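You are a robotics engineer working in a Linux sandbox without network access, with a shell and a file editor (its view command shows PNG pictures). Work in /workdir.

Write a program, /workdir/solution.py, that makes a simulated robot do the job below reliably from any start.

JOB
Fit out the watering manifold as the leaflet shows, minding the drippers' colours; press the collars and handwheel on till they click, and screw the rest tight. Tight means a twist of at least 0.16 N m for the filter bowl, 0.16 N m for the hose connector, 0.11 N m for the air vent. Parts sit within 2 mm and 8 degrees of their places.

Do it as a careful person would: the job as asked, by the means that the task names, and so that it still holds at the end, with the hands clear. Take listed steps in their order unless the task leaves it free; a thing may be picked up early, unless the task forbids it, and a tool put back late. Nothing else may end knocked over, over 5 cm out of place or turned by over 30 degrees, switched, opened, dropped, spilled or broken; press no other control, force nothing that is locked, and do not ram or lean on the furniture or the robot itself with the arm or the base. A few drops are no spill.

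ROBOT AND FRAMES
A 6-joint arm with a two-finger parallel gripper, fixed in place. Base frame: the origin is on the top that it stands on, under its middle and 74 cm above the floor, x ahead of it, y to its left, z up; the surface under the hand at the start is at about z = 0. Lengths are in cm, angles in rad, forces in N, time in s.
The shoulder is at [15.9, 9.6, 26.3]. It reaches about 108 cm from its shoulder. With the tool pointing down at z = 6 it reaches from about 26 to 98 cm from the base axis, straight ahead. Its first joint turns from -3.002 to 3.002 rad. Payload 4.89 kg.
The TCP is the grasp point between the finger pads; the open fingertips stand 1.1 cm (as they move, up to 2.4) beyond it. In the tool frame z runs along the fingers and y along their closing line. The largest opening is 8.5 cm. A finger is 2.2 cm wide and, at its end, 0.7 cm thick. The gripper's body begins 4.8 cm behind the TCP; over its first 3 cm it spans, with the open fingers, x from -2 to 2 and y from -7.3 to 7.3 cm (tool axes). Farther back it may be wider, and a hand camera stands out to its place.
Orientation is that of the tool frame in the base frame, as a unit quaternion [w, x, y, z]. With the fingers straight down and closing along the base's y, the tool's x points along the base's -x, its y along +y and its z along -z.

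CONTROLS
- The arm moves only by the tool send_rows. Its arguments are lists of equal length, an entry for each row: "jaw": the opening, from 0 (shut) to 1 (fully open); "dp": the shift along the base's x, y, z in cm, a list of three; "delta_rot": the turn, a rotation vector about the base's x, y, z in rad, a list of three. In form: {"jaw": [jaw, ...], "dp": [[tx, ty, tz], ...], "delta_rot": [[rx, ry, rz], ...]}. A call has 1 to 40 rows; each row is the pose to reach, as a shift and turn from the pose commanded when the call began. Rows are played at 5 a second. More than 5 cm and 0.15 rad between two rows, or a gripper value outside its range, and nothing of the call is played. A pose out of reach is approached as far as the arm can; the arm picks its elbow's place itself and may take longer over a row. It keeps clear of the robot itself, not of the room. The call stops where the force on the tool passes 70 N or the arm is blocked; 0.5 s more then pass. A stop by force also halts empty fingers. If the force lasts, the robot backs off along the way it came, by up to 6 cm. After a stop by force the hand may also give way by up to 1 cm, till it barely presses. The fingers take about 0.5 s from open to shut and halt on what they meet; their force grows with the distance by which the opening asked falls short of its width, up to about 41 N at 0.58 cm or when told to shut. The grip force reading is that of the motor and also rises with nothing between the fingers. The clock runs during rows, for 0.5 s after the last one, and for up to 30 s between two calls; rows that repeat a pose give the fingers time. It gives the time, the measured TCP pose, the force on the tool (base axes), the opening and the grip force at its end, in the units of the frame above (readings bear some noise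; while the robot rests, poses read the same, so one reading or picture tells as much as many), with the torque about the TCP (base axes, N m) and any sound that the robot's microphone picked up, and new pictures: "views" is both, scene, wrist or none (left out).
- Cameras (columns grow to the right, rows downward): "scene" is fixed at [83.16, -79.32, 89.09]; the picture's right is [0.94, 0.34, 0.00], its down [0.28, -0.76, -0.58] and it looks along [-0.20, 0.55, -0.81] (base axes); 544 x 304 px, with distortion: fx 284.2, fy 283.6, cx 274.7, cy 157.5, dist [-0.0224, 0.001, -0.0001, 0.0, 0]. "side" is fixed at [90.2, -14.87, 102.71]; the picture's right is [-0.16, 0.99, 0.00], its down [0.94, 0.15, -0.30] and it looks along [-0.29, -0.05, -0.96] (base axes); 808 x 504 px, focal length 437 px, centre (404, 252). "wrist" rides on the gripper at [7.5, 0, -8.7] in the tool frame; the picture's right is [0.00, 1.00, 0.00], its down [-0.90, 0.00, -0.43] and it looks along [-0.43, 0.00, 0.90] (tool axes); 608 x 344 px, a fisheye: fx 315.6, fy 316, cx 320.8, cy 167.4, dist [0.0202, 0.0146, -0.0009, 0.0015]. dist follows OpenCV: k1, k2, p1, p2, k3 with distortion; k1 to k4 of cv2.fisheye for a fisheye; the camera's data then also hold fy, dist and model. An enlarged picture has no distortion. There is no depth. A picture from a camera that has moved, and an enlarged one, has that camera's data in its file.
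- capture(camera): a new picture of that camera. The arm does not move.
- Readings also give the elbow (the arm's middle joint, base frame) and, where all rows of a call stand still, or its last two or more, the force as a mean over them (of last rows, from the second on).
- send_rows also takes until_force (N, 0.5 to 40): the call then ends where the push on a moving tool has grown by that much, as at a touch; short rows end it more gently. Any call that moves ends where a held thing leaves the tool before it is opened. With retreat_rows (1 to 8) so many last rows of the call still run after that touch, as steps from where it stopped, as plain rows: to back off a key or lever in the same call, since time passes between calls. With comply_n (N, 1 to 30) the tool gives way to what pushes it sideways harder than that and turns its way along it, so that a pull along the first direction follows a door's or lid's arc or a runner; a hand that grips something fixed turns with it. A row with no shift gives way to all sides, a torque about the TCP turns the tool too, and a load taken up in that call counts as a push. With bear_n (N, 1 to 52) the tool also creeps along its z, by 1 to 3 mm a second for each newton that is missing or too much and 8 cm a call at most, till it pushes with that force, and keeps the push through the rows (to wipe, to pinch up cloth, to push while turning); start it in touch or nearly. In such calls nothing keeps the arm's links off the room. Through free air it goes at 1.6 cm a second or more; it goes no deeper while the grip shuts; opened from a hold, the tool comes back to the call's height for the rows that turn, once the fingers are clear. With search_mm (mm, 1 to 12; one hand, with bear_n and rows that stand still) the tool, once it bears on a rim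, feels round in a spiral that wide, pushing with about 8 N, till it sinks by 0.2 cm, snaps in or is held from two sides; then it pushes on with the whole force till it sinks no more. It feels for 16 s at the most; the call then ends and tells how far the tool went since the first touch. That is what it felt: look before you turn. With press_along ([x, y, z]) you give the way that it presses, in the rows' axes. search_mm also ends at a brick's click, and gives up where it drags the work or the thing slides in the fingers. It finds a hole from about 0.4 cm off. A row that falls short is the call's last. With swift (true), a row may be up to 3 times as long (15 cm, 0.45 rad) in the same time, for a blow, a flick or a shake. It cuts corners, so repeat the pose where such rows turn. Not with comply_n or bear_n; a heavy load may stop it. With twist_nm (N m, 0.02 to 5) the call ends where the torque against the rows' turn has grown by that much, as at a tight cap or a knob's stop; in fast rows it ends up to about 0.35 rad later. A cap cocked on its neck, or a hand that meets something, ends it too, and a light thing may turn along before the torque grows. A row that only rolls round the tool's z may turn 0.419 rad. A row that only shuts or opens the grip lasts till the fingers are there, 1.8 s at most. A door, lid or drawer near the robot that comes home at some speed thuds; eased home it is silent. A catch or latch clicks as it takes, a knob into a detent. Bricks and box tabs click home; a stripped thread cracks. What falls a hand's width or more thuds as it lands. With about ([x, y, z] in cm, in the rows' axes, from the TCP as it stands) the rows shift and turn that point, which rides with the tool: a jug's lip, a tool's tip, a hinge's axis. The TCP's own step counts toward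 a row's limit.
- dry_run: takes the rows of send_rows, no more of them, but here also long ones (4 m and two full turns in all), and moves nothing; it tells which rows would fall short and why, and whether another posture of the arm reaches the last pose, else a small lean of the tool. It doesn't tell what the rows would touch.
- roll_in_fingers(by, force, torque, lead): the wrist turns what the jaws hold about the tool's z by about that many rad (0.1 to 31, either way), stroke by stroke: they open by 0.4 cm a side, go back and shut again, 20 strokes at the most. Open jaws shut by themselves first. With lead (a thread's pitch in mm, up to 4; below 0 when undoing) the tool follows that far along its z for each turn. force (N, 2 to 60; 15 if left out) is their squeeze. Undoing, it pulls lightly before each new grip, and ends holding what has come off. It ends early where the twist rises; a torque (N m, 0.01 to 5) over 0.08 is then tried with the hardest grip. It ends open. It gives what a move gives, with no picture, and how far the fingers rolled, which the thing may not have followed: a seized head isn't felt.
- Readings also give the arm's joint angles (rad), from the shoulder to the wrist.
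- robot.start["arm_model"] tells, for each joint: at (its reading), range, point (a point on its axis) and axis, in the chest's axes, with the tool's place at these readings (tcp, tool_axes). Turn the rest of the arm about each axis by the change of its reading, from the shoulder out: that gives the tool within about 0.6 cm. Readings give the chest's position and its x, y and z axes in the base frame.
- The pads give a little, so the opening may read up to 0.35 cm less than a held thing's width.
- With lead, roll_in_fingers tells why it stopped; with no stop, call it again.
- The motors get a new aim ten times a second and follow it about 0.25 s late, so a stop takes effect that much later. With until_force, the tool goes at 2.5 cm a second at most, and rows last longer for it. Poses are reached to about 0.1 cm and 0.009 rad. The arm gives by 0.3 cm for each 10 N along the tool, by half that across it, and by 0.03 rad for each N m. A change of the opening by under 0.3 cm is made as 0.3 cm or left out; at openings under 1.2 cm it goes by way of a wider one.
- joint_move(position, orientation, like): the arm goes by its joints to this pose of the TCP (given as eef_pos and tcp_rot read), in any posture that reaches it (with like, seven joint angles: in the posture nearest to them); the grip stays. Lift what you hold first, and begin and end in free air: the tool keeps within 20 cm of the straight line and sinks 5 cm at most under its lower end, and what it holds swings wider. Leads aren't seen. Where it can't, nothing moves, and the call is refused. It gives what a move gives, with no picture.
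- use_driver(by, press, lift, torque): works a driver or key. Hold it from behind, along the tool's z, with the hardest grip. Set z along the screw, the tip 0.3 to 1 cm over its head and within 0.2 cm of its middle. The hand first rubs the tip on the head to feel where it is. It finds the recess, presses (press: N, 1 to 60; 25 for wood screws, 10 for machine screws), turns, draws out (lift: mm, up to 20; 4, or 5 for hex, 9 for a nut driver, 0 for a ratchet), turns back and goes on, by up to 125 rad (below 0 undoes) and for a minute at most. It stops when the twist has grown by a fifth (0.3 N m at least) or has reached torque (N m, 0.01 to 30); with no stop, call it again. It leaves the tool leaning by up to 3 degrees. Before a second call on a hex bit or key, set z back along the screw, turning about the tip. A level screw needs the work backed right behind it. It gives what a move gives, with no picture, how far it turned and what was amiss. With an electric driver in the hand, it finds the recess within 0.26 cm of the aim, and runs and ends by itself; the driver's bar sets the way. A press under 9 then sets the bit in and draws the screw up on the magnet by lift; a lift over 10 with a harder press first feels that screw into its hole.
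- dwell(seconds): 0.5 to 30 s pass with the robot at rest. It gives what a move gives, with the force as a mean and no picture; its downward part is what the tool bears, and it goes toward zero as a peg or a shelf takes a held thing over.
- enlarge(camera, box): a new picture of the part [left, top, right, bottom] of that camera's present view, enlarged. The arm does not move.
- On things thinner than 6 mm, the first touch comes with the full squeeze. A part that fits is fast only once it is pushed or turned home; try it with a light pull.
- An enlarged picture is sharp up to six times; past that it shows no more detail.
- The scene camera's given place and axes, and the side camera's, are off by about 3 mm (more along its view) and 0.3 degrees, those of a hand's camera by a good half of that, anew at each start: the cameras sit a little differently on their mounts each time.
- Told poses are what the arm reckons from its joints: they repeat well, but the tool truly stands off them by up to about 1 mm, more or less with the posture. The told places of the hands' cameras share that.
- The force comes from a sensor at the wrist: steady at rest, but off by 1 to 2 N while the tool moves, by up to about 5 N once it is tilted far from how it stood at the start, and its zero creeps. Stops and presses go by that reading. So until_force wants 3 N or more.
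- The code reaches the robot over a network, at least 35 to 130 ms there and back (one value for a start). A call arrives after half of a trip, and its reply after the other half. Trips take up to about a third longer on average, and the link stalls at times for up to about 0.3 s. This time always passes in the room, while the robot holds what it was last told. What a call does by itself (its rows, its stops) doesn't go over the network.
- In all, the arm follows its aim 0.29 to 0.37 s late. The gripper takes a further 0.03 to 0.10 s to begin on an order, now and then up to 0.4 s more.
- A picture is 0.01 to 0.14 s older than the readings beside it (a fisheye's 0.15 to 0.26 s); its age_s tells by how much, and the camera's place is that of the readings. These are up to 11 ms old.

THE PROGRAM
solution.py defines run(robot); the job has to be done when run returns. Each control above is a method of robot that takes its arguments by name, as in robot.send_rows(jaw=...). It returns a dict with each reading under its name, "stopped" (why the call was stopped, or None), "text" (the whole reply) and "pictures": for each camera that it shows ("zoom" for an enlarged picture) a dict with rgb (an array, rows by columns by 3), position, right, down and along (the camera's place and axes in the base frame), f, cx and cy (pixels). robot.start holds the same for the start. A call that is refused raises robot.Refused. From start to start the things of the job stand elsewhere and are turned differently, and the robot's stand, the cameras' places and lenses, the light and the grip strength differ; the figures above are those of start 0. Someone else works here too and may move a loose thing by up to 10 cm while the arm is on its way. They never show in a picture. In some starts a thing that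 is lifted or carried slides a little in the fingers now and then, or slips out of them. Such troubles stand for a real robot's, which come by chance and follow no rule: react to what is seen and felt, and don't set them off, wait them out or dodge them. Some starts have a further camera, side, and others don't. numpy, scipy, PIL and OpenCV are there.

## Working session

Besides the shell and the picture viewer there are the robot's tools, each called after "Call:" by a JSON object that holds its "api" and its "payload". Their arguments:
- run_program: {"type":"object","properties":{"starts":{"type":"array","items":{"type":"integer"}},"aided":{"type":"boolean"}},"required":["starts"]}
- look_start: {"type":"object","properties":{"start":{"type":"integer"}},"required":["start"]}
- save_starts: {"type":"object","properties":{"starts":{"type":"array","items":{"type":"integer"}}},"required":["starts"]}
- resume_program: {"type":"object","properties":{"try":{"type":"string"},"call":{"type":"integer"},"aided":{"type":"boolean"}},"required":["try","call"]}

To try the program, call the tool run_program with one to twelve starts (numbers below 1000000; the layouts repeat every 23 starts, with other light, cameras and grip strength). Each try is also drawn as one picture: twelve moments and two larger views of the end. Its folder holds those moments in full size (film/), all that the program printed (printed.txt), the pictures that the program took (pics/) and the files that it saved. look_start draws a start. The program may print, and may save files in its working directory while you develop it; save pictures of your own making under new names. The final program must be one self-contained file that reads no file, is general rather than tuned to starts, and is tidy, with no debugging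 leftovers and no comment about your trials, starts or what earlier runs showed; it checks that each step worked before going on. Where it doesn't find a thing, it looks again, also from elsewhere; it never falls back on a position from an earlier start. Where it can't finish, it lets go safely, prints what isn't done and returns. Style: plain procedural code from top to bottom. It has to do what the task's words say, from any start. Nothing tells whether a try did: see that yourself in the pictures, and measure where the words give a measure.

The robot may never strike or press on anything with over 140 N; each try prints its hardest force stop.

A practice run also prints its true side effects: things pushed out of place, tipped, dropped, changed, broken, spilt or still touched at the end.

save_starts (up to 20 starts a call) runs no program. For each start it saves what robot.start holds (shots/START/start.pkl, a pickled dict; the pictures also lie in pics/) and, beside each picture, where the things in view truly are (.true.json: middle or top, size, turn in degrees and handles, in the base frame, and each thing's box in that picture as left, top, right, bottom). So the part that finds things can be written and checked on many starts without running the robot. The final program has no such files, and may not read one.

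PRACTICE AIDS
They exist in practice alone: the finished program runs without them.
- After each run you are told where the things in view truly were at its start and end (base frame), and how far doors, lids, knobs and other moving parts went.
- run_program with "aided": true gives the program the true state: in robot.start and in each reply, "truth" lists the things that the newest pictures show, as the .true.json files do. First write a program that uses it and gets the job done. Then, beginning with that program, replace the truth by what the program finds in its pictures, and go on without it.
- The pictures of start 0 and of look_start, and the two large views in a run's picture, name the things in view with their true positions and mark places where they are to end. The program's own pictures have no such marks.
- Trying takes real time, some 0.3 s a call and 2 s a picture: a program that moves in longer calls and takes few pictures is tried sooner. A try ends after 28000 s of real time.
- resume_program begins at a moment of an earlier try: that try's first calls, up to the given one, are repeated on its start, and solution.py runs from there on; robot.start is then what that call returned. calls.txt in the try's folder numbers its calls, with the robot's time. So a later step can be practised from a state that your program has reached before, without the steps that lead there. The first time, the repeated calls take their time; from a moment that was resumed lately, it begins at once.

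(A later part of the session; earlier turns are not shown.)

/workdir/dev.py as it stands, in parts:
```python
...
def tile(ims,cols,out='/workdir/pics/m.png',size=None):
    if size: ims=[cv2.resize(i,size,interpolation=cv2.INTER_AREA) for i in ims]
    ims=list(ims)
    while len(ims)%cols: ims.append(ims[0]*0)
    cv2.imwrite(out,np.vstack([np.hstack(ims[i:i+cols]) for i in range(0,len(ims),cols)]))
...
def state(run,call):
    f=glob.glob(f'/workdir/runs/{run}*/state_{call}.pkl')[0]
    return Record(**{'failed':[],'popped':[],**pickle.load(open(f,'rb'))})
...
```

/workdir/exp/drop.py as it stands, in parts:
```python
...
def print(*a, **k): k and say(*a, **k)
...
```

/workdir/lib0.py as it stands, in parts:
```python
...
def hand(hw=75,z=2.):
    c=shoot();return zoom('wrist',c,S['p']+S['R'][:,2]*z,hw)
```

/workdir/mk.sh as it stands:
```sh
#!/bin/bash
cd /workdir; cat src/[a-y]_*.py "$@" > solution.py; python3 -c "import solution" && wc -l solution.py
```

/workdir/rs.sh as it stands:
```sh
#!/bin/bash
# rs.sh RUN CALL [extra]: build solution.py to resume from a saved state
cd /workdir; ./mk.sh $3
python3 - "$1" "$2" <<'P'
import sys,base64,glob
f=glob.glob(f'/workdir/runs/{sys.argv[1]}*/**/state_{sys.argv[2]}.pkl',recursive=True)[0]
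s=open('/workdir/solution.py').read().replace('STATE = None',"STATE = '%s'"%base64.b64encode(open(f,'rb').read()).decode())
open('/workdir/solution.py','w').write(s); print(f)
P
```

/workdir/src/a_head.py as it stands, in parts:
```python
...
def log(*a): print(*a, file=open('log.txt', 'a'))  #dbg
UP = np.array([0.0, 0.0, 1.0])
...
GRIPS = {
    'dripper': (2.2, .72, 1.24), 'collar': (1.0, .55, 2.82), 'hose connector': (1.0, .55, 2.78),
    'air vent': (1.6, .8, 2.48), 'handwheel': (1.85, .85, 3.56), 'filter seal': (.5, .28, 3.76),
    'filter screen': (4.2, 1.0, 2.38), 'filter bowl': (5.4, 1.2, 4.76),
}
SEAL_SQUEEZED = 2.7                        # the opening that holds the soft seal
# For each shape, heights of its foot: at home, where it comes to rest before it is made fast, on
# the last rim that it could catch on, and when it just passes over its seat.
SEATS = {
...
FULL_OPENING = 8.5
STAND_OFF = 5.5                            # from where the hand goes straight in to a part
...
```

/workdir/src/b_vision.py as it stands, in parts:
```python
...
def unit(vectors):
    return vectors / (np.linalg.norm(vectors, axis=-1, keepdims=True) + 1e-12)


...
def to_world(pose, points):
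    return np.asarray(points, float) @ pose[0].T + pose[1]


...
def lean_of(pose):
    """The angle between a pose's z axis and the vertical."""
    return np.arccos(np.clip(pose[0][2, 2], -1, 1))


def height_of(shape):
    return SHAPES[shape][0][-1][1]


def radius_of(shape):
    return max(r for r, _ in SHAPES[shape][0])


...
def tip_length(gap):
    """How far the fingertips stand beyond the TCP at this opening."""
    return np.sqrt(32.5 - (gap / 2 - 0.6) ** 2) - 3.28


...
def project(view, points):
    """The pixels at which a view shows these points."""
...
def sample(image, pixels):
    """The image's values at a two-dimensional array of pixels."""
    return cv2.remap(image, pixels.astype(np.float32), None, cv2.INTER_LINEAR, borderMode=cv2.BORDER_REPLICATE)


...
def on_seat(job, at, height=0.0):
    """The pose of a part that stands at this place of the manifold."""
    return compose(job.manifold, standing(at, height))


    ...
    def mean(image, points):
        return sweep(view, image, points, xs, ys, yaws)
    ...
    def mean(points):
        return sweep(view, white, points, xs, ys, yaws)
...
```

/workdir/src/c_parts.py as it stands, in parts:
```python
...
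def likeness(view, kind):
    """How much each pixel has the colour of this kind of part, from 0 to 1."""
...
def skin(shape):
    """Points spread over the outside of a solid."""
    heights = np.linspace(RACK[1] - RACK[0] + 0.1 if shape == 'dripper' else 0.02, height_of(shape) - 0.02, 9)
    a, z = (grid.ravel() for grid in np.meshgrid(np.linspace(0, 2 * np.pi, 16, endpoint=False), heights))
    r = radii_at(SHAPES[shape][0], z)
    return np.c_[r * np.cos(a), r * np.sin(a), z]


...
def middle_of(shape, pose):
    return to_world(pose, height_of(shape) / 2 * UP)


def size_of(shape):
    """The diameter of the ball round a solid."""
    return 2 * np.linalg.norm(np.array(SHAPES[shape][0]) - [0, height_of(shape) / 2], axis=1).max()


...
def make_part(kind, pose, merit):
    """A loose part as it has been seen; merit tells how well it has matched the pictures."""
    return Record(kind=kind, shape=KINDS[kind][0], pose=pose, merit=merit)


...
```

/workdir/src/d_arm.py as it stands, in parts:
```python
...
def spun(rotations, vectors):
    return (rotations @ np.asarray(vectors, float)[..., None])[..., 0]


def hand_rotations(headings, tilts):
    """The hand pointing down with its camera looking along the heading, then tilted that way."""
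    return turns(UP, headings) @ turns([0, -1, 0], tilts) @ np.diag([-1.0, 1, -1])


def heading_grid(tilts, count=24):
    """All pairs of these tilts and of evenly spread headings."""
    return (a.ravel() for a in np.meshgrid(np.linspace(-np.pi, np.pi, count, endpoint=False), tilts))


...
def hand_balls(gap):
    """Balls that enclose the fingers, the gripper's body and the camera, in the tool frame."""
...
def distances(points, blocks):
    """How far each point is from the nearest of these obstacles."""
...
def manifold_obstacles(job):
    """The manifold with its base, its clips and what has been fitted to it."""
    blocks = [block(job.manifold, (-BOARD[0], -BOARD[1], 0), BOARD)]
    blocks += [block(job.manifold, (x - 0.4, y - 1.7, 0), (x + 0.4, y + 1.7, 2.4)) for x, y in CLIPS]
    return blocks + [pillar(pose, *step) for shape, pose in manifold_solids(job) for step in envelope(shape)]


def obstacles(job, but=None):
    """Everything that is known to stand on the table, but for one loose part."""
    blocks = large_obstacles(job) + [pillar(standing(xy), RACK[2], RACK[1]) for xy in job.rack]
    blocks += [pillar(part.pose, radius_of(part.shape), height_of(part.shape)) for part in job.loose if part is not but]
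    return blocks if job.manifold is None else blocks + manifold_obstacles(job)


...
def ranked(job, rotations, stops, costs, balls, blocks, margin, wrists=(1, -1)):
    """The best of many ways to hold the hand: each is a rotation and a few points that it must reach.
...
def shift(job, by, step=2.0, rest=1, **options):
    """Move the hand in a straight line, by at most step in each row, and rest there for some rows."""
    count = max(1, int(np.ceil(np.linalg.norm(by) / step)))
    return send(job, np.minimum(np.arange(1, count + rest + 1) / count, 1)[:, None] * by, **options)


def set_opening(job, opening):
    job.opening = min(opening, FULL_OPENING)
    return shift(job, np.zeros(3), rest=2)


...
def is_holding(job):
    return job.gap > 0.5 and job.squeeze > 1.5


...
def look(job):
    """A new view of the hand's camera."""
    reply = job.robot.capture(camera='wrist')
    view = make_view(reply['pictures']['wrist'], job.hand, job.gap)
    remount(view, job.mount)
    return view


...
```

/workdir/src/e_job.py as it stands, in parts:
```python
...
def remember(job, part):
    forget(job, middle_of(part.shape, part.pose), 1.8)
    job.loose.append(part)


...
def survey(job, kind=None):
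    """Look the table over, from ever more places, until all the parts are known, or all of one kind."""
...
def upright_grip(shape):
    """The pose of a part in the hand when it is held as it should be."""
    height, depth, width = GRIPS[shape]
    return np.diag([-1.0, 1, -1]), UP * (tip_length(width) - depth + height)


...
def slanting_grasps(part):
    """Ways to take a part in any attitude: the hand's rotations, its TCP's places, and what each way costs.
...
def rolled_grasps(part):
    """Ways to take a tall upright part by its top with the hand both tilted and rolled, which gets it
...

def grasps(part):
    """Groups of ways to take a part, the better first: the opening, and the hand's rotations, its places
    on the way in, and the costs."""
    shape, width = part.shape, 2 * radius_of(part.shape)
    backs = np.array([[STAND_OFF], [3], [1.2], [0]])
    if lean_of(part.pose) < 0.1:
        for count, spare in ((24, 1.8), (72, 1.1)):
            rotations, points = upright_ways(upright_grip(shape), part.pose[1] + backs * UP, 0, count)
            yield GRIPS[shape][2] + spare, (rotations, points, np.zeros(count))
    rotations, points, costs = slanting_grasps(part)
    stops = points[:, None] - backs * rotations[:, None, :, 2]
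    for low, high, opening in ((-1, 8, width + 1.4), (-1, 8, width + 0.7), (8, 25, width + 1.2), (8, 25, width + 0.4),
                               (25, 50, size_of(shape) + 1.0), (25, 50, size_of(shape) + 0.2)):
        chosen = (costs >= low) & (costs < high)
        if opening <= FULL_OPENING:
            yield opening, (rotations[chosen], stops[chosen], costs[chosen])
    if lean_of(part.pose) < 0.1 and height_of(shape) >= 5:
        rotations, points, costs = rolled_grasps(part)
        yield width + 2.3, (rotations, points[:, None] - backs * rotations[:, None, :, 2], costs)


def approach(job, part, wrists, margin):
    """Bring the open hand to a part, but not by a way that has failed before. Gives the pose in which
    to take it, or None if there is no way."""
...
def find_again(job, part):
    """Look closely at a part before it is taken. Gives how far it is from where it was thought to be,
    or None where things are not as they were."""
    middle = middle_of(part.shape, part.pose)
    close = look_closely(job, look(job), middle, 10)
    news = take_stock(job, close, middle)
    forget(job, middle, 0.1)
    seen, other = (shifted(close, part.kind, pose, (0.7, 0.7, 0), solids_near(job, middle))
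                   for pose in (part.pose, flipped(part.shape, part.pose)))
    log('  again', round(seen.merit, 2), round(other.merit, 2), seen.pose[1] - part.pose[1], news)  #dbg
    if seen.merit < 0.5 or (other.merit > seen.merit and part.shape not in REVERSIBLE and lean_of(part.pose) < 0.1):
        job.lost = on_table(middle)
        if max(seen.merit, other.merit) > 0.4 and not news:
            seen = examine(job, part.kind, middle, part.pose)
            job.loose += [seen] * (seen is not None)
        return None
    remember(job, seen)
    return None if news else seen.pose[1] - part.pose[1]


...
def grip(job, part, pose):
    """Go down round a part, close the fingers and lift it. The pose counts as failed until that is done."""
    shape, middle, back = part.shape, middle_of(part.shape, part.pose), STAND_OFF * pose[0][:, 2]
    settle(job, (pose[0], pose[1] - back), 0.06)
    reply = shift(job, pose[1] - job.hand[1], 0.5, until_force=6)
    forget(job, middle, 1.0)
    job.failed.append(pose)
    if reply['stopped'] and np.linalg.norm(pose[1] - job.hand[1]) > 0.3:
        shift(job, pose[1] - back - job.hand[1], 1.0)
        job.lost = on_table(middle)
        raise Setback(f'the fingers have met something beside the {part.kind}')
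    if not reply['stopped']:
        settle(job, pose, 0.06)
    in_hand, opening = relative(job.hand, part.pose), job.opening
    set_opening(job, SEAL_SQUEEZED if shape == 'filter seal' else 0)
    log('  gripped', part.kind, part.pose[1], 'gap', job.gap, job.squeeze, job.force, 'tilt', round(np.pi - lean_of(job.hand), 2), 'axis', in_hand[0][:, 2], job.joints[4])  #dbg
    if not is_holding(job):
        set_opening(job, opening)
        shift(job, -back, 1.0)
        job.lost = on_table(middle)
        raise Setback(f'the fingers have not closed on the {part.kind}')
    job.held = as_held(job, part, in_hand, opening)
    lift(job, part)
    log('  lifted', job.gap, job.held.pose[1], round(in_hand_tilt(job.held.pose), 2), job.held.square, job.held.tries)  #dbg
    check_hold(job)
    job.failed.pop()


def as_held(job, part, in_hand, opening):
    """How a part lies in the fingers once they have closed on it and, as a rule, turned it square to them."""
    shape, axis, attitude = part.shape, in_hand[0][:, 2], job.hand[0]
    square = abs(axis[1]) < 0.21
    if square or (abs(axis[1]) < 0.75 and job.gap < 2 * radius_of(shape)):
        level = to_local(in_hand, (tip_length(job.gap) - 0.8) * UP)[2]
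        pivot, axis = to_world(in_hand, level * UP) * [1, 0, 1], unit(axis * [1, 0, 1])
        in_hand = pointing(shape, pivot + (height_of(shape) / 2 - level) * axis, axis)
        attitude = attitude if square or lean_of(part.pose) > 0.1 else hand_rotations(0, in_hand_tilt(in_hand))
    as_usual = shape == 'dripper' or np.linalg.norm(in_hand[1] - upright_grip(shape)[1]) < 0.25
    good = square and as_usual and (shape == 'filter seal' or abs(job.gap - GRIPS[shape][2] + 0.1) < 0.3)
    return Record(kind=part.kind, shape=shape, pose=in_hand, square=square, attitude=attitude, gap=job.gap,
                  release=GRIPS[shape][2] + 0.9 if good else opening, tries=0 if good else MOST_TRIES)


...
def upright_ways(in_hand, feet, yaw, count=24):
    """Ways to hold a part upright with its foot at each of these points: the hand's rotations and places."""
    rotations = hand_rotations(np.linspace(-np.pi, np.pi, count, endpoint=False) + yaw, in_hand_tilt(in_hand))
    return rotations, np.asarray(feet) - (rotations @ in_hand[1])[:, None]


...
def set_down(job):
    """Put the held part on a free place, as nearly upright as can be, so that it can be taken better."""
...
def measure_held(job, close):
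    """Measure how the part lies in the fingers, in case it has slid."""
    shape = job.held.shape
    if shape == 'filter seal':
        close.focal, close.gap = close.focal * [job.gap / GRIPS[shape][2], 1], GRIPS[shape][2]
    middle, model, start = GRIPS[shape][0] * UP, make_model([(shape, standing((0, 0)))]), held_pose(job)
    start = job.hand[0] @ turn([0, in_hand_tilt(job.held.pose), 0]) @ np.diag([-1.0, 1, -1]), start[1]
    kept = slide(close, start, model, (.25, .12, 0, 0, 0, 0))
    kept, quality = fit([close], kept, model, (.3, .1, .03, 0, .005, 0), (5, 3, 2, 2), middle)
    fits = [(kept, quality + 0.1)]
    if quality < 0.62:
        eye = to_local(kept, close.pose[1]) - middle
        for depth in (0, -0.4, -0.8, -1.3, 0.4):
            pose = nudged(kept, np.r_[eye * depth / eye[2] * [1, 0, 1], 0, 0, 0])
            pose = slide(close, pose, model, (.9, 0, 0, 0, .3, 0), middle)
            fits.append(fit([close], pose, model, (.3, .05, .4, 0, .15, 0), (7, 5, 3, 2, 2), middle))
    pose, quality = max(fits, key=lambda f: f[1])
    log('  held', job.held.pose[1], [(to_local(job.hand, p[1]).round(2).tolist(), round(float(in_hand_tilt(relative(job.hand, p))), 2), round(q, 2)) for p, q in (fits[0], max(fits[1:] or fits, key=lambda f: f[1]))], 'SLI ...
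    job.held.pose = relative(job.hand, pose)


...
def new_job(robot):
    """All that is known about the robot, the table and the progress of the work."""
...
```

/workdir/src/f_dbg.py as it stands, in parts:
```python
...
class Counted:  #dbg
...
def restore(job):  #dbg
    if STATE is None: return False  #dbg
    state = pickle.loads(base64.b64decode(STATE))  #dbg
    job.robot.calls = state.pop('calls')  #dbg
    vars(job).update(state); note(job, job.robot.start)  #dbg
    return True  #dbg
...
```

View /workdir/runs/042_start1024/film.png

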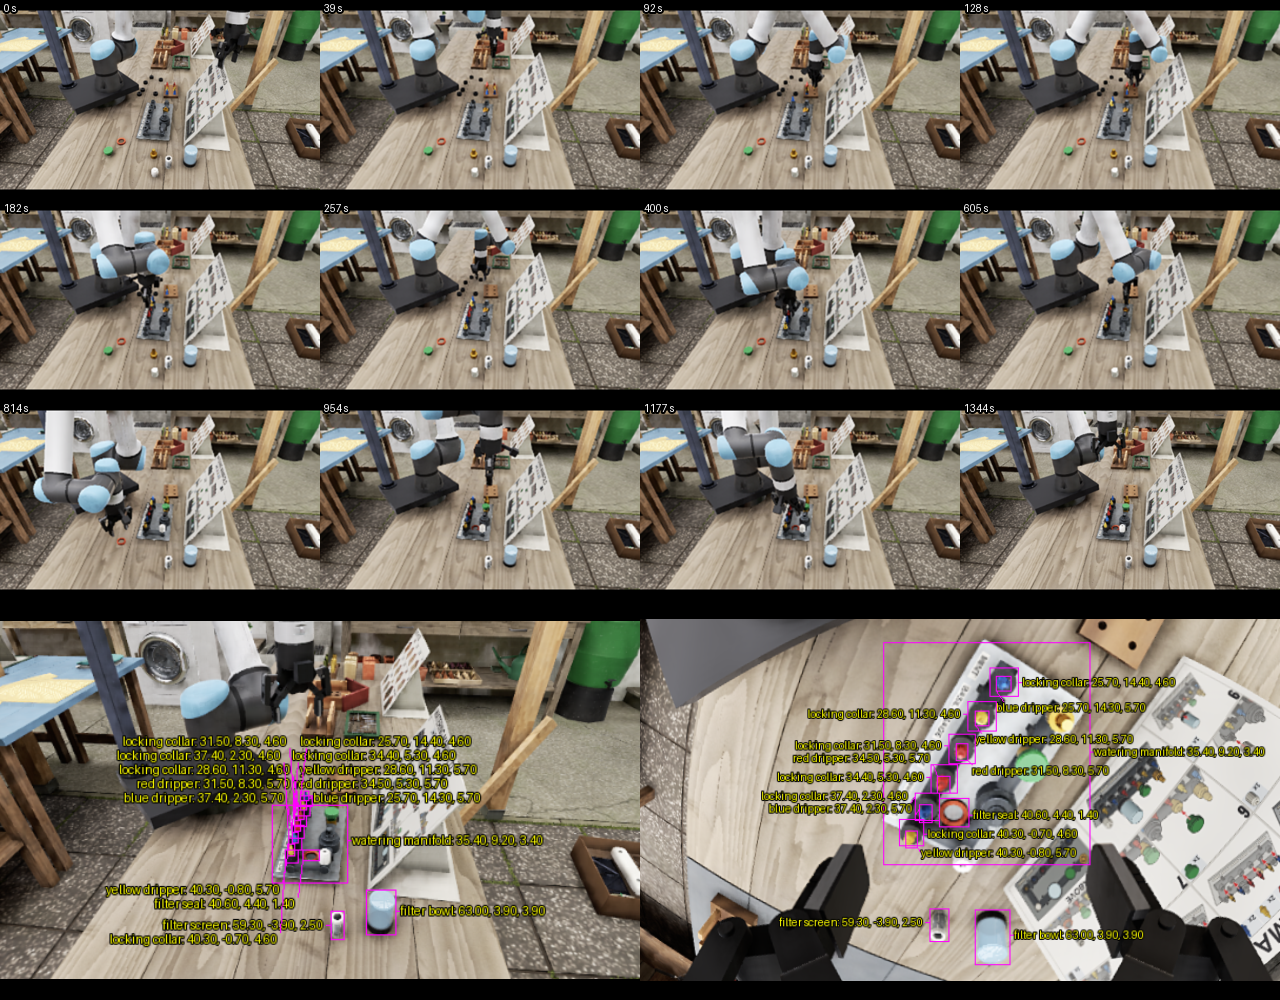

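```bash
cd /workdir && grep -A3 "^== 17" runs/042_start1028/log.txt | grep held | cut -c1-200; grep " held " runs/042_start1028/log.txt | tail -4 | cut -c1-200; python3 - <<'EOF'
def sub(f, a, b):
    s = open(f).read()
    assert s.count(a) == 1, (f, a, s.count(a))
    open(f, 'w').write(s.replace(a, b))
A, D, E, C, B, F = 'src/a_head.py', 'src/d_arm.py', 'src/e_job.py', 'src/c_parts.py', 'src/b_vision.py', 'src/f_dbg.py'
sub(A, '''SEAL_SQUEEZED = 2.7                        # the opening that holds the soft seal
''', '''SEAL_SQUEEZED = 2.7                        # the opening that holds the soft seal
SEAL_ASTRIDE = 1.8                         # the opening that goes round the seal's wall
''')
sub(E, '''def grasps(part):''', '''def wall_grasps(part):
    """Ways to take the seal by its wall, with one finger in its bore: rotations, places and costs."""
    headings, tilts = heading_grid((0, 0.2, -0.2), 48)
    rotations = np.vstack([part.pose[0] @ hand_rotations(headings, tilts)] * 2)
    sides, tilts = np.repeat([1, -1], len(tilts)), np.tile(np.abs(tilts), 2)
    fingertips = to_world(part.pose, np.outer(0.2 + 1.1 * tilts, UP))
    in_hand = np.outer(sides, [0, SEAL_ASTRIDE / 2 + 0.35, 0]) + tip_length(SEAL_ASTRIDE) * UP
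    leans = np.arccos(np.clip(-rotations[:, 2, 2], -1, 1))
    return rotations, fingertips - spun(rotations, in_hand), np.where(leans < 1, 8 * tilts + leans, np.inf)


def grasps(part):''')
sub(E, '''    shape, width = part.shape, 2 * radius_of(part.shape)
    backs = np.array([[STAND_OFF], [3], [1.2], [0]])
    if lean_of(part.pose) < 0.1:
        for count, spare in ((24, 1.8), (72, 1.1)):
            rotations, points = upright_ways(upright_grip(shape), part.pose[1] + backs * UP, 0, count)
            yield GRIPS[shape][2] + spare, (rotations, points, np.zeros(count))
    rotations, points, costs = slanting_grasps(part)
    stops = points[:, None] - backs * rotations[:, None, :, 2]
    for low, high, opening in ((-1, 8, width + 1.4), (-1, 8, width + 0.7), (8, 25, width + 1.2), (8, 25, width + 0.4),
                               (25, 50, size_of(shape) + 1.0), (25, 50, size_of(shape) + 0.2)):
        chosen = (costs >= low) & (costs < high)
        if opening <= FULL_OPENING:
            yield opening, (rotations[chosen], stops[chosen], costs[chosen])
    if lean_of(part.pose) < 0.1 and height_of(shape) >= 5:
        rotations, points, costs = rolled_grasps(part)
        yield width + 2.3, (rotations, points[:, None] - backs * rotations[:, None, :, 2], costs)
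''', '''    shape, width = part.shape, 2 * radius_of(part.shape)
    backs = np.array([[STAND_OFF], [3], [1.2], [0]])

    def ways_in(rotations, points, costs):
        return rotations, points[:, None] - backs * rotations[:, None, :, 2], costs
    if lean_of(part.pose) < 0.1:
        for count, spare in ((24, 1.8), (72, 1.1)):
            rotations, points = upright_ways(upright_grip(shape), part.pose[1] + backs * UP, 0, count)
            yield GRIPS[shape][2] + spare, (rotations, points, np.zeros(count))
    rotations, points, costs = slanting_grasps(part)
    for low, high, opening in ((-1, 8, width + 1.4), (-1, 8, width + 0.7), (8, 25, width + 1.2), (8, 25, width + 0.4),
                               (25, 50, size_of(shape) + 1.0), (25, 50, size_of(shape) + 0.2)):
        chosen = (costs >= low) & (costs < high)
        if opening <= FULL_OPENING:
            yield opening, ways_in(rotations[chosen], points[chosen], costs[chosen])
    if lean_of(part.pose) < 0.1 and height_of(shape) >= 5:
        yield width + 2.3, ways_in(*rolled_grasps(part))
    if shape == 'filter seal':
        yield SEAL_ASTRIDE, ways_in(*wall_grasps(part))
''')
sub(E, "set_opening(job, SEAL_SQUEEZED if shape == 'filter seal' else 0)", "set_opening(job, SEAL_SQUEEZED if shape == 'filter seal' and opening > SEAL_ASTRIDE else 0)")
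sub(E, '''        pivot, axis = to_world(in_hand, level * UP) * [1, 0, 1], unit(axis * [1, 0, 1])
''', '''        astride = shape == 'filter seal' and opening == SEAL_ASTRIDE
        pivot, axis = to_world(in_hand, level * UP) * [1, astride, 1], unit(axis * [1, 0, 1])
''')
sub(D, "return job.gap > 0.5 and job.squeeze > 1.5", "return job.gap > 0.25 and job.squeeze > 1.5")
EOF
cat > t31.py <<'EOF'
from dev import *
import re
def st(run):
    log_ = open(glob.glob(f'/workdir/runs/{run}/log.txt')[0]).read()
    return state(run, int(re.search(r"== 15 \('fit_part', 'filter seal'\) call (\d+)", log_).group(1)))
for run in ('042_start1024', '042_start1025', '042_start1027'):
    job = st(run); job.loose = [p for p in job.loose if p.kind != 'filter seal']
    blocks, mb = obstacles(job), manifold_obstacles(job)[1:]
    print(run)
    for y in (1.0, 0.5, 0, -0.3):
        row = ''
        for x in np.arange(-12, 8, 0.7):
            p = make_part('filter seal', on_seat(job, (x, y), 1.1), 1)
            if distances(to_world(p.pose, skin(p.shape)), mb).min() < -0.25: row += '#'; continue
            c = '.'
            for opening, ways in grasps(p):
                if ranked(job, *ways, hand_balls(opening), blocks, 0.05): c = 'w' if opening == SEAL_ASTRIDE else 'o'; break
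            row += c
        print(y, row)
EOF
time python3 t31.py
```

```text
  held [-0.125 -0.007  6.372] [([0.04, 0.04, 6.42], 0.0, 0.35), ([0.07, 0.04, 7.68], 0.02, 0.34)] 
  held [0.038 0.04  6.42 ] [([0.29, -0.05, 6.42], 0.0, 0.33), ([-0.54, -0.02, 7.69], -0.12, 0.31)] 
  held [-0.125 -0.007  6.372] [([0.04, 0.04, 6.42], 0.0, 0.35), ([0.07, 0.04, 7.68], 0.02, 0.34)] 
      stopped stopped in row 10: it sank and bears again, or is held from two sides; the commanded pose is now the measured one 1284.1 [ 77.01 -25.65  12.61]
  held [0.038 0.04  6.42 ] [([0.29, -0.05, 6.42], 0.0, 0.33), ([-0.54, -0.02, 7.69], -0.12, 0.31)] 
  held [0.03 0.   6.35] [([-0.03, 0.03, 6.37], -0.0, 0.67), ([-0.06, 0.03, 6.45], -0.01, 0.62)] 
042_start1024
1.0 ooooowwwwooooowwww########www
0.5 ooooooooooooooooooo######owww
0 ooooooooooooooooooooo#oooowww
-0.3 oooo###oooooooooooooooooooww#
042_start1025
1.0 ooooowwwwooooowwww########www
0.5 oooooooooooooooowoo######owww
0 ooooooooooooooooooooo#oooowww
-0.3 oooo###oooooooooooooooooooww#
042_start1027
1.0 ooooowwwwooooowwww########www
0.5 ooooooooooooooooooo######owww
0 ooooooooooooooooooooo#oooowww
-0.3 oooo###oooooooooooooooooooww#
real	1m55.656s
user	1m40.388s
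sys	0m13.194s
```

```bash
cd /workdir && python3 - <<'EOF'
def sub(f, a, b):
    s = open(f).read()
    assert s.count(a) == 1, (f, a, s.count(a))
    open(f, 'w').write(s.replace(a, b))
A, D, E, C, B, F = 'src/a_head.py', 'src/d_arm.py', 'src/e_job.py', 'src/c_parts.py', 'src/b_vision.py', 'src/f_dbg.py'
sub(E, '''        for depth in (0, -0.4, -0.8, -1.3, 0.4):
''', '''        engaged = height_of(shape) - GRIPS[shape][0] + GRIPS[shape][1]
        for depth in np.arange(0.42, -max(engaged, 1.3), -0.42):
''')
sub(E, '''    or None where things are not as they were."""
    middle = middle_of(part.shape, part.pose)
''', '''    or None where things are not as they were. A part that is hidden from here is left to the touch."""
    middle = middle_of(part.shape, part.pose)
''')
sub(E, '''    if seen.merit < 0.5 or (other''', '''    if seen.merit == 0 and not news:
        seen = part
    elif seen.merit < 0.5 or (other''')
EOF
sed -n '/^def find_again/,/^def lift/p' src/e_job.py; ls runs/042_start1028/pics | grep -v json | awk -F_ '$1>=735 && $1<=770' | tr '\n' ' '; ./rs.sh 042_start1024 480 exp/one.py
```

```text
def find_again(job, part):
    """Look closely at a part before it is taken. Gives how far it is from where it was thought to be,
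    or None where things are not as they were. A part that is hidden from here is left to the touch."""
    middle = middle_of(part.shape, part.pose)
    close = look_closely(job, look(job), middle, 10)
    news = take_stock(job, close, middle)
    forget(job, middle, 0.1)
    seen, other = (shifted(close, part.kind, pose, (0.7, 0.7, 0), solids_near(job, middle))
                   for pose in (part.pose, flipped(part.shape, part.pose)))
    log('  again', round(seen.merit, 2), round(other.merit, 2), seen.pose[1] - part.pose[1], news)  #dbg
    if seen.merit == 0 and not news:
        seen = part
    elif seen.merit < 0.5 or (other.merit > seen.merit and part.shape not in REVERSIBLE and lean_of(part.pose) < 0.1):
        job.lost = on_table(middle)
        if max(seen.merit, other.merit) > 0.4 and not news:
            seen = examine(job, part.kind, middle, part.pose)
            job.loose += [seen] * (seen is not None)
        return None
    remember(job, seen)
    return None if news else seen.pose[1] - part.pose[1]


def lift(job, part):
748_wrist.png 749_zoom.png 760_wrist.png 762_wrist.png 763_zoom.png 2038 solution.py
/workdir/runs/042_start1024/state_480.pkl
```

Call:
{"api": "resume_program", "payload": {"try": "042_start1024", "call": 480}}

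```text
start 1024: the program ran to its end; ended at 1755 s after 637 calls; force stops 0; side effects: dm seal is still touched; picture: runs/043_start1024/film.png
truly, at the start (base frame, cm): watering manifold middle [35.4, 9.2, 3.4], turned -46.0 degrees; blue dripper middle [22.2, 27.3, 2.7], turned -41.0 degrees; yellow dripper middle [19.0, 30.1, 2.7], turned -41.0 degrees; red dripper middle [15.8, 32.9, 2.7], turned -41.0 degrees; red dripper middle [18.7, 36.2, 2.7], turned -41.0 degrees; blue dripper middle [25.1, 30.6, 2.7], turned -41.0 degrees; yellow dripper middle [21.9, 33.4, 2.7], turned -41.0 degrees; filter seal middle [36.8, -11.5, 0.4], turned -69.0 degrees; filter screen middle [59.3, -3.9, 2.5], turned -73.0 degrees; locking collar middle [-1.2, 33.5, 0.8], turned -34.0 degrees; locking collar middle [2.0, 26.2, 0.8], turned -80.0 degrees; locking collar middle [8.3, 19.6, 0.8], turned -20.0 degrees; locking collar middle [5.6, 36.2, 0.8], turned -24.0 degrees; locking collar middle [16.8, 23.0, 0.8], turned -48.0 degrees; locking collar middle [10.9, 15.4, 0.8], turned -48.0 degrees; filter bowl middle [63.0, 3.9, 3.9], turned -60.0 degrees
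truly, at the end (base frame, cm): watering manifold middle [35.4, 9.2, 3.4], turned -46.0 degrees; blue dripper middle [37.4, 2.3, 5.7], turned -103.0 degrees; yellow dripper middle [40.3, -0.8, 5.7], turned -102.0 degrees; red dripper middle [34.5, 5.3, 5.7], turned -103.0 degrees; red dripper middle [31.6, 8.3, 5.7], turned -103.0 degrees; blue dripper middle [25.7, 14.3, 5.7], turned -72.0 degrees; yellow dripper middle [28.6, 11.3, 5.7], turned -87.0 degrees; filter seal middle [53.8, -12.7, 25.5], turned -167.0 degrees; filter screen middle [59.3, -3.9, 2.5], turned -73.0 degrees; locking collar middle [28.6, 11.3, 4.6], turned -110.0 degrees; locking collar middle [34.4, 5.3, 4.6], turned -170.0 degrees; locking collar middle [37.4, 2.3, 4.6], turned -96.0 degrees; locking collar middle [25.7, 14.4, 4.6], turned -55.0 degrees; locking collar middle [31.5, 8.3, 4.6], turned -93.0 degrees; locking collar middle [40.3, -0.7, 4.6], turned -142.0 degrees; filter bowl middle [63.0, 3.9, 3.9], turned -60.0 degrees
Setback: no filter seal is to be seen.
Setback: no filter seal is to be seen.
Setback: no filter seal is to be seen.
False
```

```bash
cd /workdir && head -24 runs/043_start1024/log.txt | cut -c1-200; ls runs/043_start1024/pics | grep -v json | head -30 | tr '\n' ' '; cat mont.py | head -20
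```

```text
== 15 ('fit_part', 'filter seal') call 480 t 826.0
  suspects [1.15, 0.24, 0.59, 0.58, -0.07, 1.21]
  examined filter seal [40.607  4.422  1.505] lean 0.0 1.05 [7.017 0.49  1.505]
  approach 0.0 1.8 0.05
  again 1.01 1.09 [-0.039 -0.032 -0.   ] False
  gripped filter seal [40.567  4.39   1.105] gap 1.01 40.4 [ 0.32  0.63 -0.7 ] tilt 0.0 axis [-0.001  0.    -1.   ] -1.573
  lift [-0.4  0.   0. ] 4.679918173414414
  lifted 1.01 [ 0.017 -1.28   2.653] 0.0 True 3
  set down [ 48.066 -14.963   0.087] lean 0.0 tilt 0.0 low 0.09 0.0
  approach 0.0 5.6 0.05
  again 0.11 0.1 [-0.356 -0.264 -0.   ] False
  suspects [0.63, 0.43, 0.54]
  examined filter seal [ 58.367 -29.161   0.586] lean 1.28 0.36 [43.543 -9.952  0.586]
  suspects [0.45, 0.6, 0.44]
  examined filter seal [62.179  1.316  2.502] lean 1.52 0.23 [24.196 13.902  2.502]
  suspects [0.36, 0.49, 0.53, 0.37]
  suspects [0.37, 0.27, 0.5]
  suspects [0.41, 0.48, 0.59]
dry [-0.471  0.4    1.515 -0.993 -1.648 -2.834] [ 46.947 -45.368  14.376] 40 would fall short: row 40 (row 40: joint 6 at its end (1 is at the shoulder); short by 0.1 cm and 0.384 rad; another posture
  examined filter seal [ 51.787 -50.508   1.908] lean 1.55 0.23 [ 54.388 -29.482   1.908]
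  suspects [0.5, 0.52, 0.34]
  suspects [0.43, 0.19, -0.4, 0.36, 0.37]
  suspects [0.46, 0.51, 0.57, 0.61, 0.66, 0.72, 0.72, 0.79]
  examined filter seal [42.368  3.593  5.033] lean 0.67 0.2 [8.835 1.187 5.033]
1002_wrist.png 1003_zoom.png 1008_wrist.png 1009_zoom.png 1013_wrist.png 1014_zoom.png 1017_wrist.png 1018_zoom.png 1019_zoom.png 1022_wrist.png 1023_zoom.png 1024_zoom.png 1025_zoom.png 1026_zoom.png 1030_wrist.png 1031_zoom.png 1034_wrist.png 1035_zoom.png 1039_wrist.png 1040_zoom.png 1043_wrist.png 1044_zoom.png 1047_wrist.png 1048_zoom.png 1051_wrist.png 1052_zoom.png 1055_wrist.png 1058_wrist.png 1061_wrist.png 1062_zoom.png import sys,cv2,numpy as np
out=sys.argv[1];cols=int(sys.argv[2]);sc=float(sys.argv[3]);fs=sys.argv[4:]
ims=[cv2.imread(f) for f in fs]
h=max(i.shape[0] for i in ims);w=max(i.shape[1] for i in ims)
L=[]
for f,i in zip(fs,ims):
    c=np.zeros((h,w,3),np.uint8);c[:i.shape[0],:i.shape[1]]=i
    c=cv2.resize(c,None,fx=sc,fy=sc,interpolation=cv2.INTER_CUBIC if sc>1 else cv2.INTER_AREA)
    cv2.putText(c,f.split('/')[-1][:-4],(3,14),0,0.45,(0,255,255),1);L.append(c)
while len(L)%cols:L.append(L[0]*0)
cv2.imwrite(out,np.vstack([np.hstack(L[i:i+cols]) for i in range(0,len(L),cols)]))
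```

```bash
cd /workdir && P=runs/043_start1024/pics; ls $P | grep -v json | awk -F_ '$1>=500 && $1<=545' | tr '\n' ' '; F=$(ls $P | grep -v json | awk -F_ '$1>=500 && $1<=545' | sort -n | tail -n +2 | head -6 | sed "s|^|$P/|"); python3 mont.py pics/m.png 3 0.8 $F; sed -n 505,535p runs/043_start1024/calls.txt | tr '\n' ';'
```

```text
535_wrist.png 536_zoom.png 537_zoom.png 538_zoom.png 539_zoom.png 540_zoom.png 541_zoom.png 544_wrist.png 545_zoom.png 505 865.9 s send_rows;506 869.2 s send_rows;507 870.8 s send_rows;508 871.1 s dry_run;509 873.5 s send_rows;510 874.8 s send_rows;511 874.8 s capture;512 874.9 s enlarge;513 878.5 s send_rows;514 879.5 s send_rows;515 880.7 s send_rows;516 881.8 s send_rows;517 882.9 s send_rows;518 884.5 s send_rows;519 886.4 s send_rows;520 889.5 s send_rows;521 889.8 s dry_run;522 892.5 s send_rows;523 896.5 s send_rows;524 898.0 s send_rows;525 899.7 s send_rows;526 900.0 s dry_run;527 901.1 s send_rows;528 902.6 s send_rows;529 902.7 s capture;530 902.8 s enlarge;531 903.4 s dry_run;532 905.7 s send_rows;533 907.2 s send_rows;534 907.3 s capture;535 907.5 s enlarge;
```

View /workdir/pics/m.png

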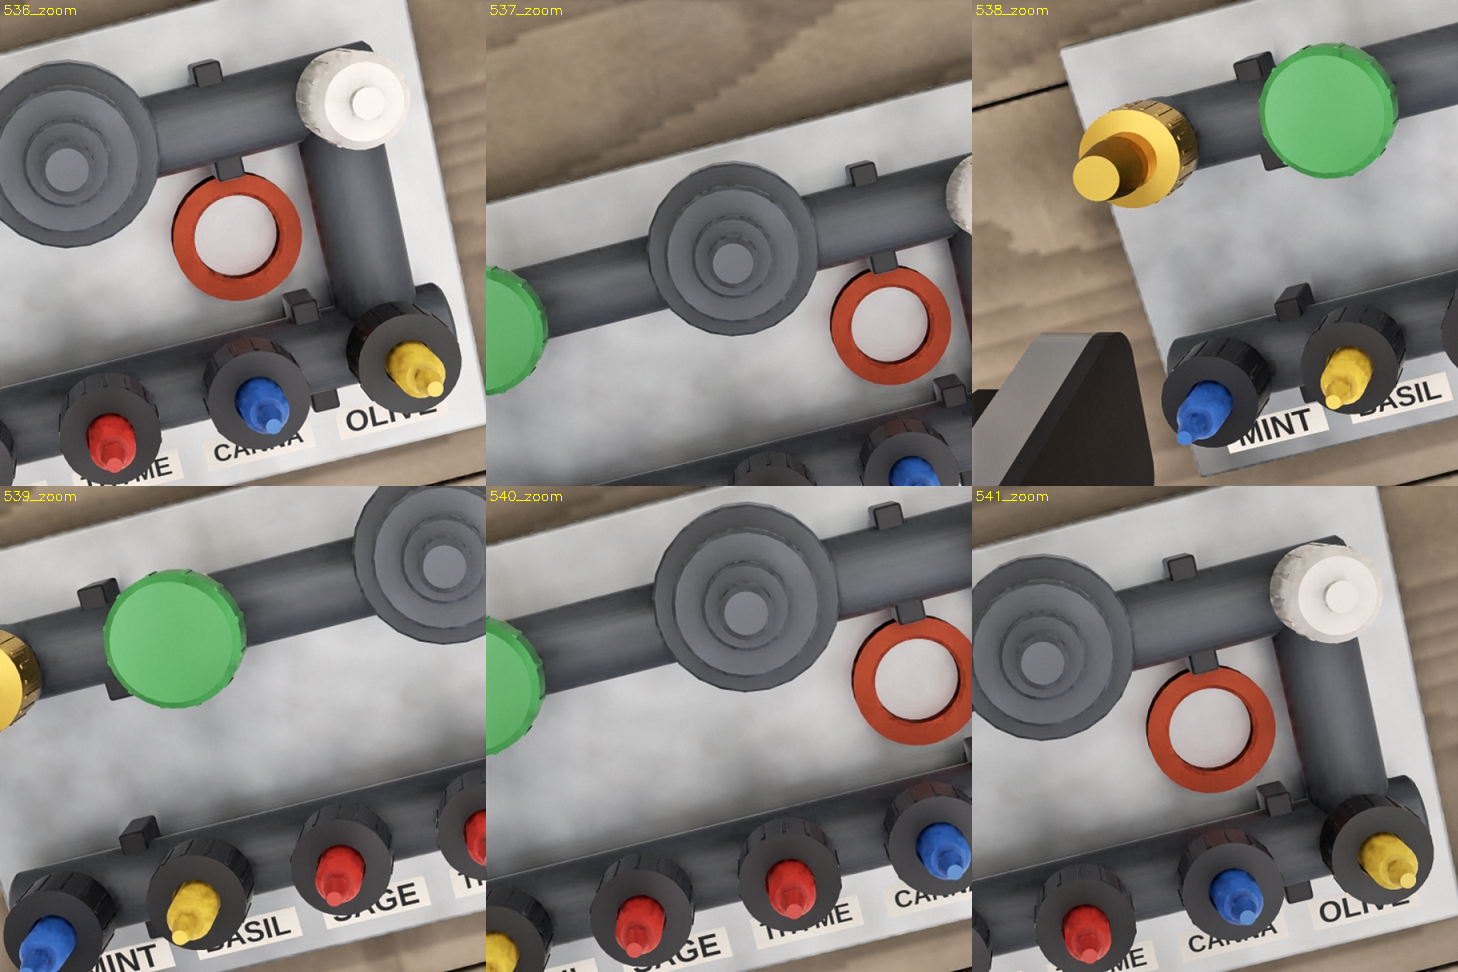

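```bash
cd /workdir && P=runs/043_start1024/pics; ls $P | grep -v json | awk -F_ '$1>=545 && $1<=600' | tr '\n' ' '; F=$(ls $P | grep wrist.png | awk -F_ '$1>=553 && $1<=620' | sort -n | head -4 | sed "s|^|$P/|"); python3 mont.py pics/m.png 2 1 $F
```

```text
545_zoom.png 548_wrist.png 549_zoom.png 554_wrist.png 555_zoom.png 563_wrist.png 564_zoom.png 581_wrist.png 582_zoom.png 587_wrist.png 588_zoom.png 589_zoom.png 590_zoom.png 593_wrist.png 594_zoom.png 597_wrist.png 598_zoom.png 
```

View /workdir/pics/m.png

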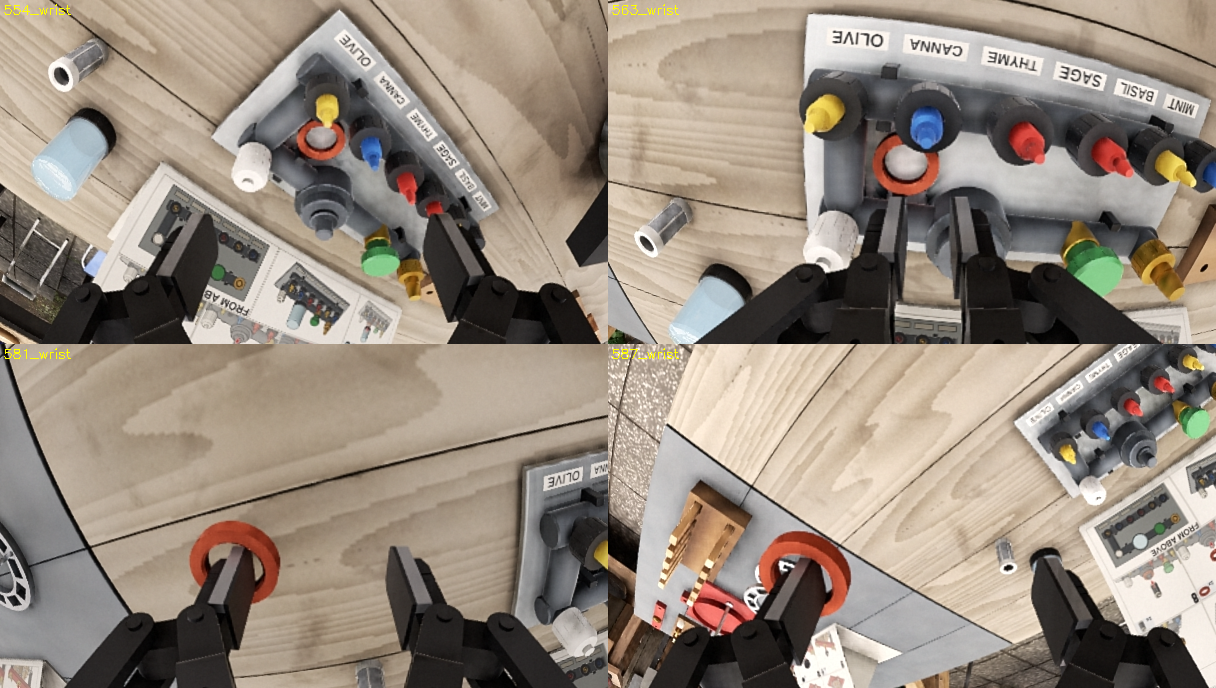

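```bash
cd /workdir && cat > exp/wall.py <<'EOF'


def stuck(job, held):
    view = look(job)
    side = np.sign(held.pose[1][1])
    a = np.linspace(-1.2, 1.2, 15)
    pts = np.c_[1.6 * np.cos(a), side * (job.gap / 2 + 0.7) + 1.6 * np.sin(a), 0 * a + tip_length(job.gap) - 0.3]
    return float(sample(likeness(view, 'filter seal'), project(view, to_world(job.hand, pts))[None]).mean())


def run(robot):
    global let_go, grasps
    robot = Counted(robot)
    job = new_job(robot)
    restore(job)
    grasps0 = grasps
    grasps = lambda part: [g for g in grasps0(part) if g[0] == SEAL_ASTRIDE]
    mode = [0]

    def release(job):
        held, job.held = job.held, None
        out = np.sign(held.pose[1][1]) * job.hand[0][:, 1]
        for m in [mode[0], 1, 2, 2]:
            z0 = job.hand[1][2]
            if m == 0:
                set_opening(job, held.release)
                shift(job, -0.6 * UP, 0.05, until_force=5)
            elif m == 1:
                set_opening(job, held.release)
                shift(job, -0.6 * UP + 0.6 * out, 0.07, until_force=5)
            else:
                job.opening = held.release + 0.6
                shift(job, -0.3 * UP, 0.07, rest=3)
            z1, f = job.hand[1][2], job.force
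            shift(job, 4 * UP, 1.0)
            s = stuck(job, held)
            print('mode', m, 'z', z0, z1, 'tips', round(z1 - tip_length(job.gap), 2), f, 'stuck', round(s, 2), flush=True)
            if s < 0.3: break
            shift(job, (z0 - job.hand[1][2]) * UP, 0.5)
    let_go = release
    survey(job, 'filter seal')
    for mode[0] in (0, 1, 2, 0, 1, 2):
        part = [p for p in job.loose if p.kind == 'filter seal'][0]
        pose = approach(job, part, (1, -1), 0.05)
        off = find_again(job, part)
        if off is None: print('lost'); break
        part.pose = part.pose[0], part.pose[1] + off
        try:
            grip(job, part, (pose[0], pose[1] + off))
        except Setback as s:
            print(s); remember(job, part); continue
        print('gap', job.gap)
        set_down(job)
EOF
./rs.sh 042_start1024 480 exp/wall.py
```

```text
2082 solution.py
/workdir/runs/042_start1024/state_480.pkl
```

Call:
{"api": "resume_program", "payload": {"try": "042_start1024", "call": 480}}

```text
start 1024: the program crashed; ended at 863 s after 25 calls; force stops 0; side effects: none; picture: runs/044_start1024/film.png
truly, at the start (base frame, cm): watering manifold middle [35.4, 9.2, 3.4], turned -46.0 degrees; blue dripper middle [22.2, 27.3, 2.7], turned -41.0 degrees; yellow dripper middle [19.0, 30.1, 2.7], turned -41.0 degrees; red dripper middle [15.8, 32.9, 2.7], turned -41.0 degrees; red dripper middle [18.7, 36.2, 2.7], turned -41.0 degrees; blue dripper middle [25.1, 30.6, 2.7], turned -41.0 degrees; yellow dripper middle [21.9, 33.4, 2.7], turned -41.0 degrees; filter seal middle [36.8, -11.5, 0.4], turned -69.0 degrees; filter screen middle [59.3, -3.9, 2.5], turned -73.0 degrees; locking collar middle [-1.2, 33.5, 0.8],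 turned -34.0 degrees; locking collar middle [2.0, 26.2, 0.8], turned -80.0 degrees; locking collar middle [8.3, 19.6, 0.8], turned -20.0 degrees; locking collar middle [5.6, 36.2, 0.8], turned -24.0 degrees; locking collar middle [16.8, 23.0, 0.8], turned -48.0 degrees; locking collar middle [10.9, 15.4, 0.8], turned -48.0 degrees; filter bowl middle [63.0, 3.9, 3.9], turned -60.0 degrees
truly, at the end (base frame, cm): watering manifold middle [35.4, 9.2, 3.4], turned -46.0 degrees; blue dripper middle [37.4, 2.3, 5.7], turned -103.0 degrees; yellow dripper middle [40.3, -0.8, 5.7], turned -102.0 degrees; red dripper middle [34.5, 5.3, 5.7], turned -103.0 degrees; red dripper middle [31.6, 8.3, 5.7], turned -103.0 degrees; blue dripper middle [25.7, 14.3, 5.7], turned -72.0 degrees; yellow dripper middle [28.6, 11.3, 5.7], turned -87.0 degrees; filter seal middle [40.4, 10.1, 5.5], turned -40.0 degrees; filter screen middle [59.3, -3.9, 2.5], turned -73.0 degrees; locking collar middle [28.6, 11.3, 4.6], turned -110.0 degrees; locking collar middle [34.4, 5.3, 4.6], turned -170.0 degrees; locking collar middle [37.4, 2.3, 4.6], turned -96.0 degrees; locking collar middle [25.7, 14.4, 4.6], turned -55.0 degrees; locking collar middle [31.5, 8.3, 4.6], turned -93.0 degrees; locking collar middle [40.3, -0.7, 4.6], turned -142.0 degrees; filter bowl middle [63.0, 3.9, 3.9], turned -60.0 degrees
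Traceback (most recent call last):
  File "solution.py", line 2078, in run
    grip(job, part, (pose[0], pose[1] + off))
                     ~~~~^^^
TypeError: 'NoneType' object is not subscriptable
```

```bash
cd /workdir && ./rs.sh 042_start1024 468 exp/wall.py
```

```text
2082 solution.py
/workdir/runs/042_start1024/state_468.pkl
```

Call:
{"api": "resume_program", "payload": {"try": "042_start1024", "call": 468}}

```text
start 1024: the program ran to its end; ended at 866 s after 38 calls; force stops 0; side effects: dm seal is still touched; picture: runs/045_start1024/film.png
truly, at the start (base frame, cm): watering manifold middle [35.4, 9.2, 3.4], turned -46.0 degrees; blue dripper middle [22.2, 27.3, 2.7], turned -41.0 degrees; yellow dripper middle [19.0, 30.1, 2.7], turned -41.0 degrees; red dripper middle [15.8, 32.9, 2.7], turned -41.0 degrees; red dripper middle [18.7, 36.2, 2.7], turned -41.0 degrees; blue dripper middle [25.1, 30.6, 2.7], turned -41.0 degrees; yellow dripper middle [21.9, 33.4, 2.7], turned -41.0 degrees; filter seal middle [36.8, -11.5, 0.4], turned -69.0 degrees; filter screen middle [59.3, -3.9, 2.5], turned -73.0 degrees; locking collar middle [-1.2, 33.5, 0.8], turned -34.0 degrees; locking collar middle [2.0, 26.2, 0.8], turned -80.0 degrees; locking collar middle [8.3, 19.6, 0.8], turned -20.0 degrees; locking collar middle [5.6, 36.2, 0.8], turned -24.0 degrees; locking collar middle [16.8, 23.0, 0.8], turned -48.0 degrees; locking collar middle [10.9, 15.4, 0.8], turned -48.0 degrees; filter bowl middle [63.0, 3.9, 3.9], turned -60.0 degrees
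truly, at the end (base frame, cm): watering manifold middle [35.4, 9.2, 3.4], turned -46.0 degrees; blue dripper middle [37.4, 2.3, 5.7], turned -103.0 degrees; yellow dripper middle [40.3, -0.8, 5.7], turned -102.0 degrees; red dripper middle [34.5, 5.3, 5.7], turned -103.0 degrees; red dripper middle [31.6, 8.3, 5.7], turned -103.0 degrees; blue dripper middle [25.7, 14.3, 5.7], turned -72.0 degrees; yellow dripper middle [28.6, 11.3, 5.7], turned -87.0 degrees; filter seal middle [48.1, -15.5, 6.2], turned -57.0 degrees; filter screen middle [59.3, -3.9, 2.5], turned -73.0 degrees; locking collar middle [28.6, 11.3, 4.6], turned -110.0 degrees; locking collar middle [34.4, 5.3, 4.6], turned -170.0 degrees; locking collar middle [37.4, 2.3, 4.6], turned -96.0 degrees; locking collar middle [25.7, 14.4, 4.6], turned -55.0 degrees; locking collar middle [31.5, 8.3, 4.6], turned -93.0 degrees; locking collar middle [40.3, -0.7, 4.6], turned -142.0 degrees; filter bowl middle [63.0, 3.9, 3.9], turned -60.0 degrees
gap 1.04
mode 0 z 2.42 2.41 tips -0.0 [0.4 0.6 0.1] stuck 1.0
mode 1 z 2.42 2.41 tips -0.0 [0.5 0.5 0.1] stuck 1.0
mode 2 z 2.44 2.39 tips 0.0 [-0.01  0.66  5.27] stuck 1.0
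mode 2 z 2.46 2.39 tips 0.0 [0.22 0.93 5.12] stuck 1.0
lost
```

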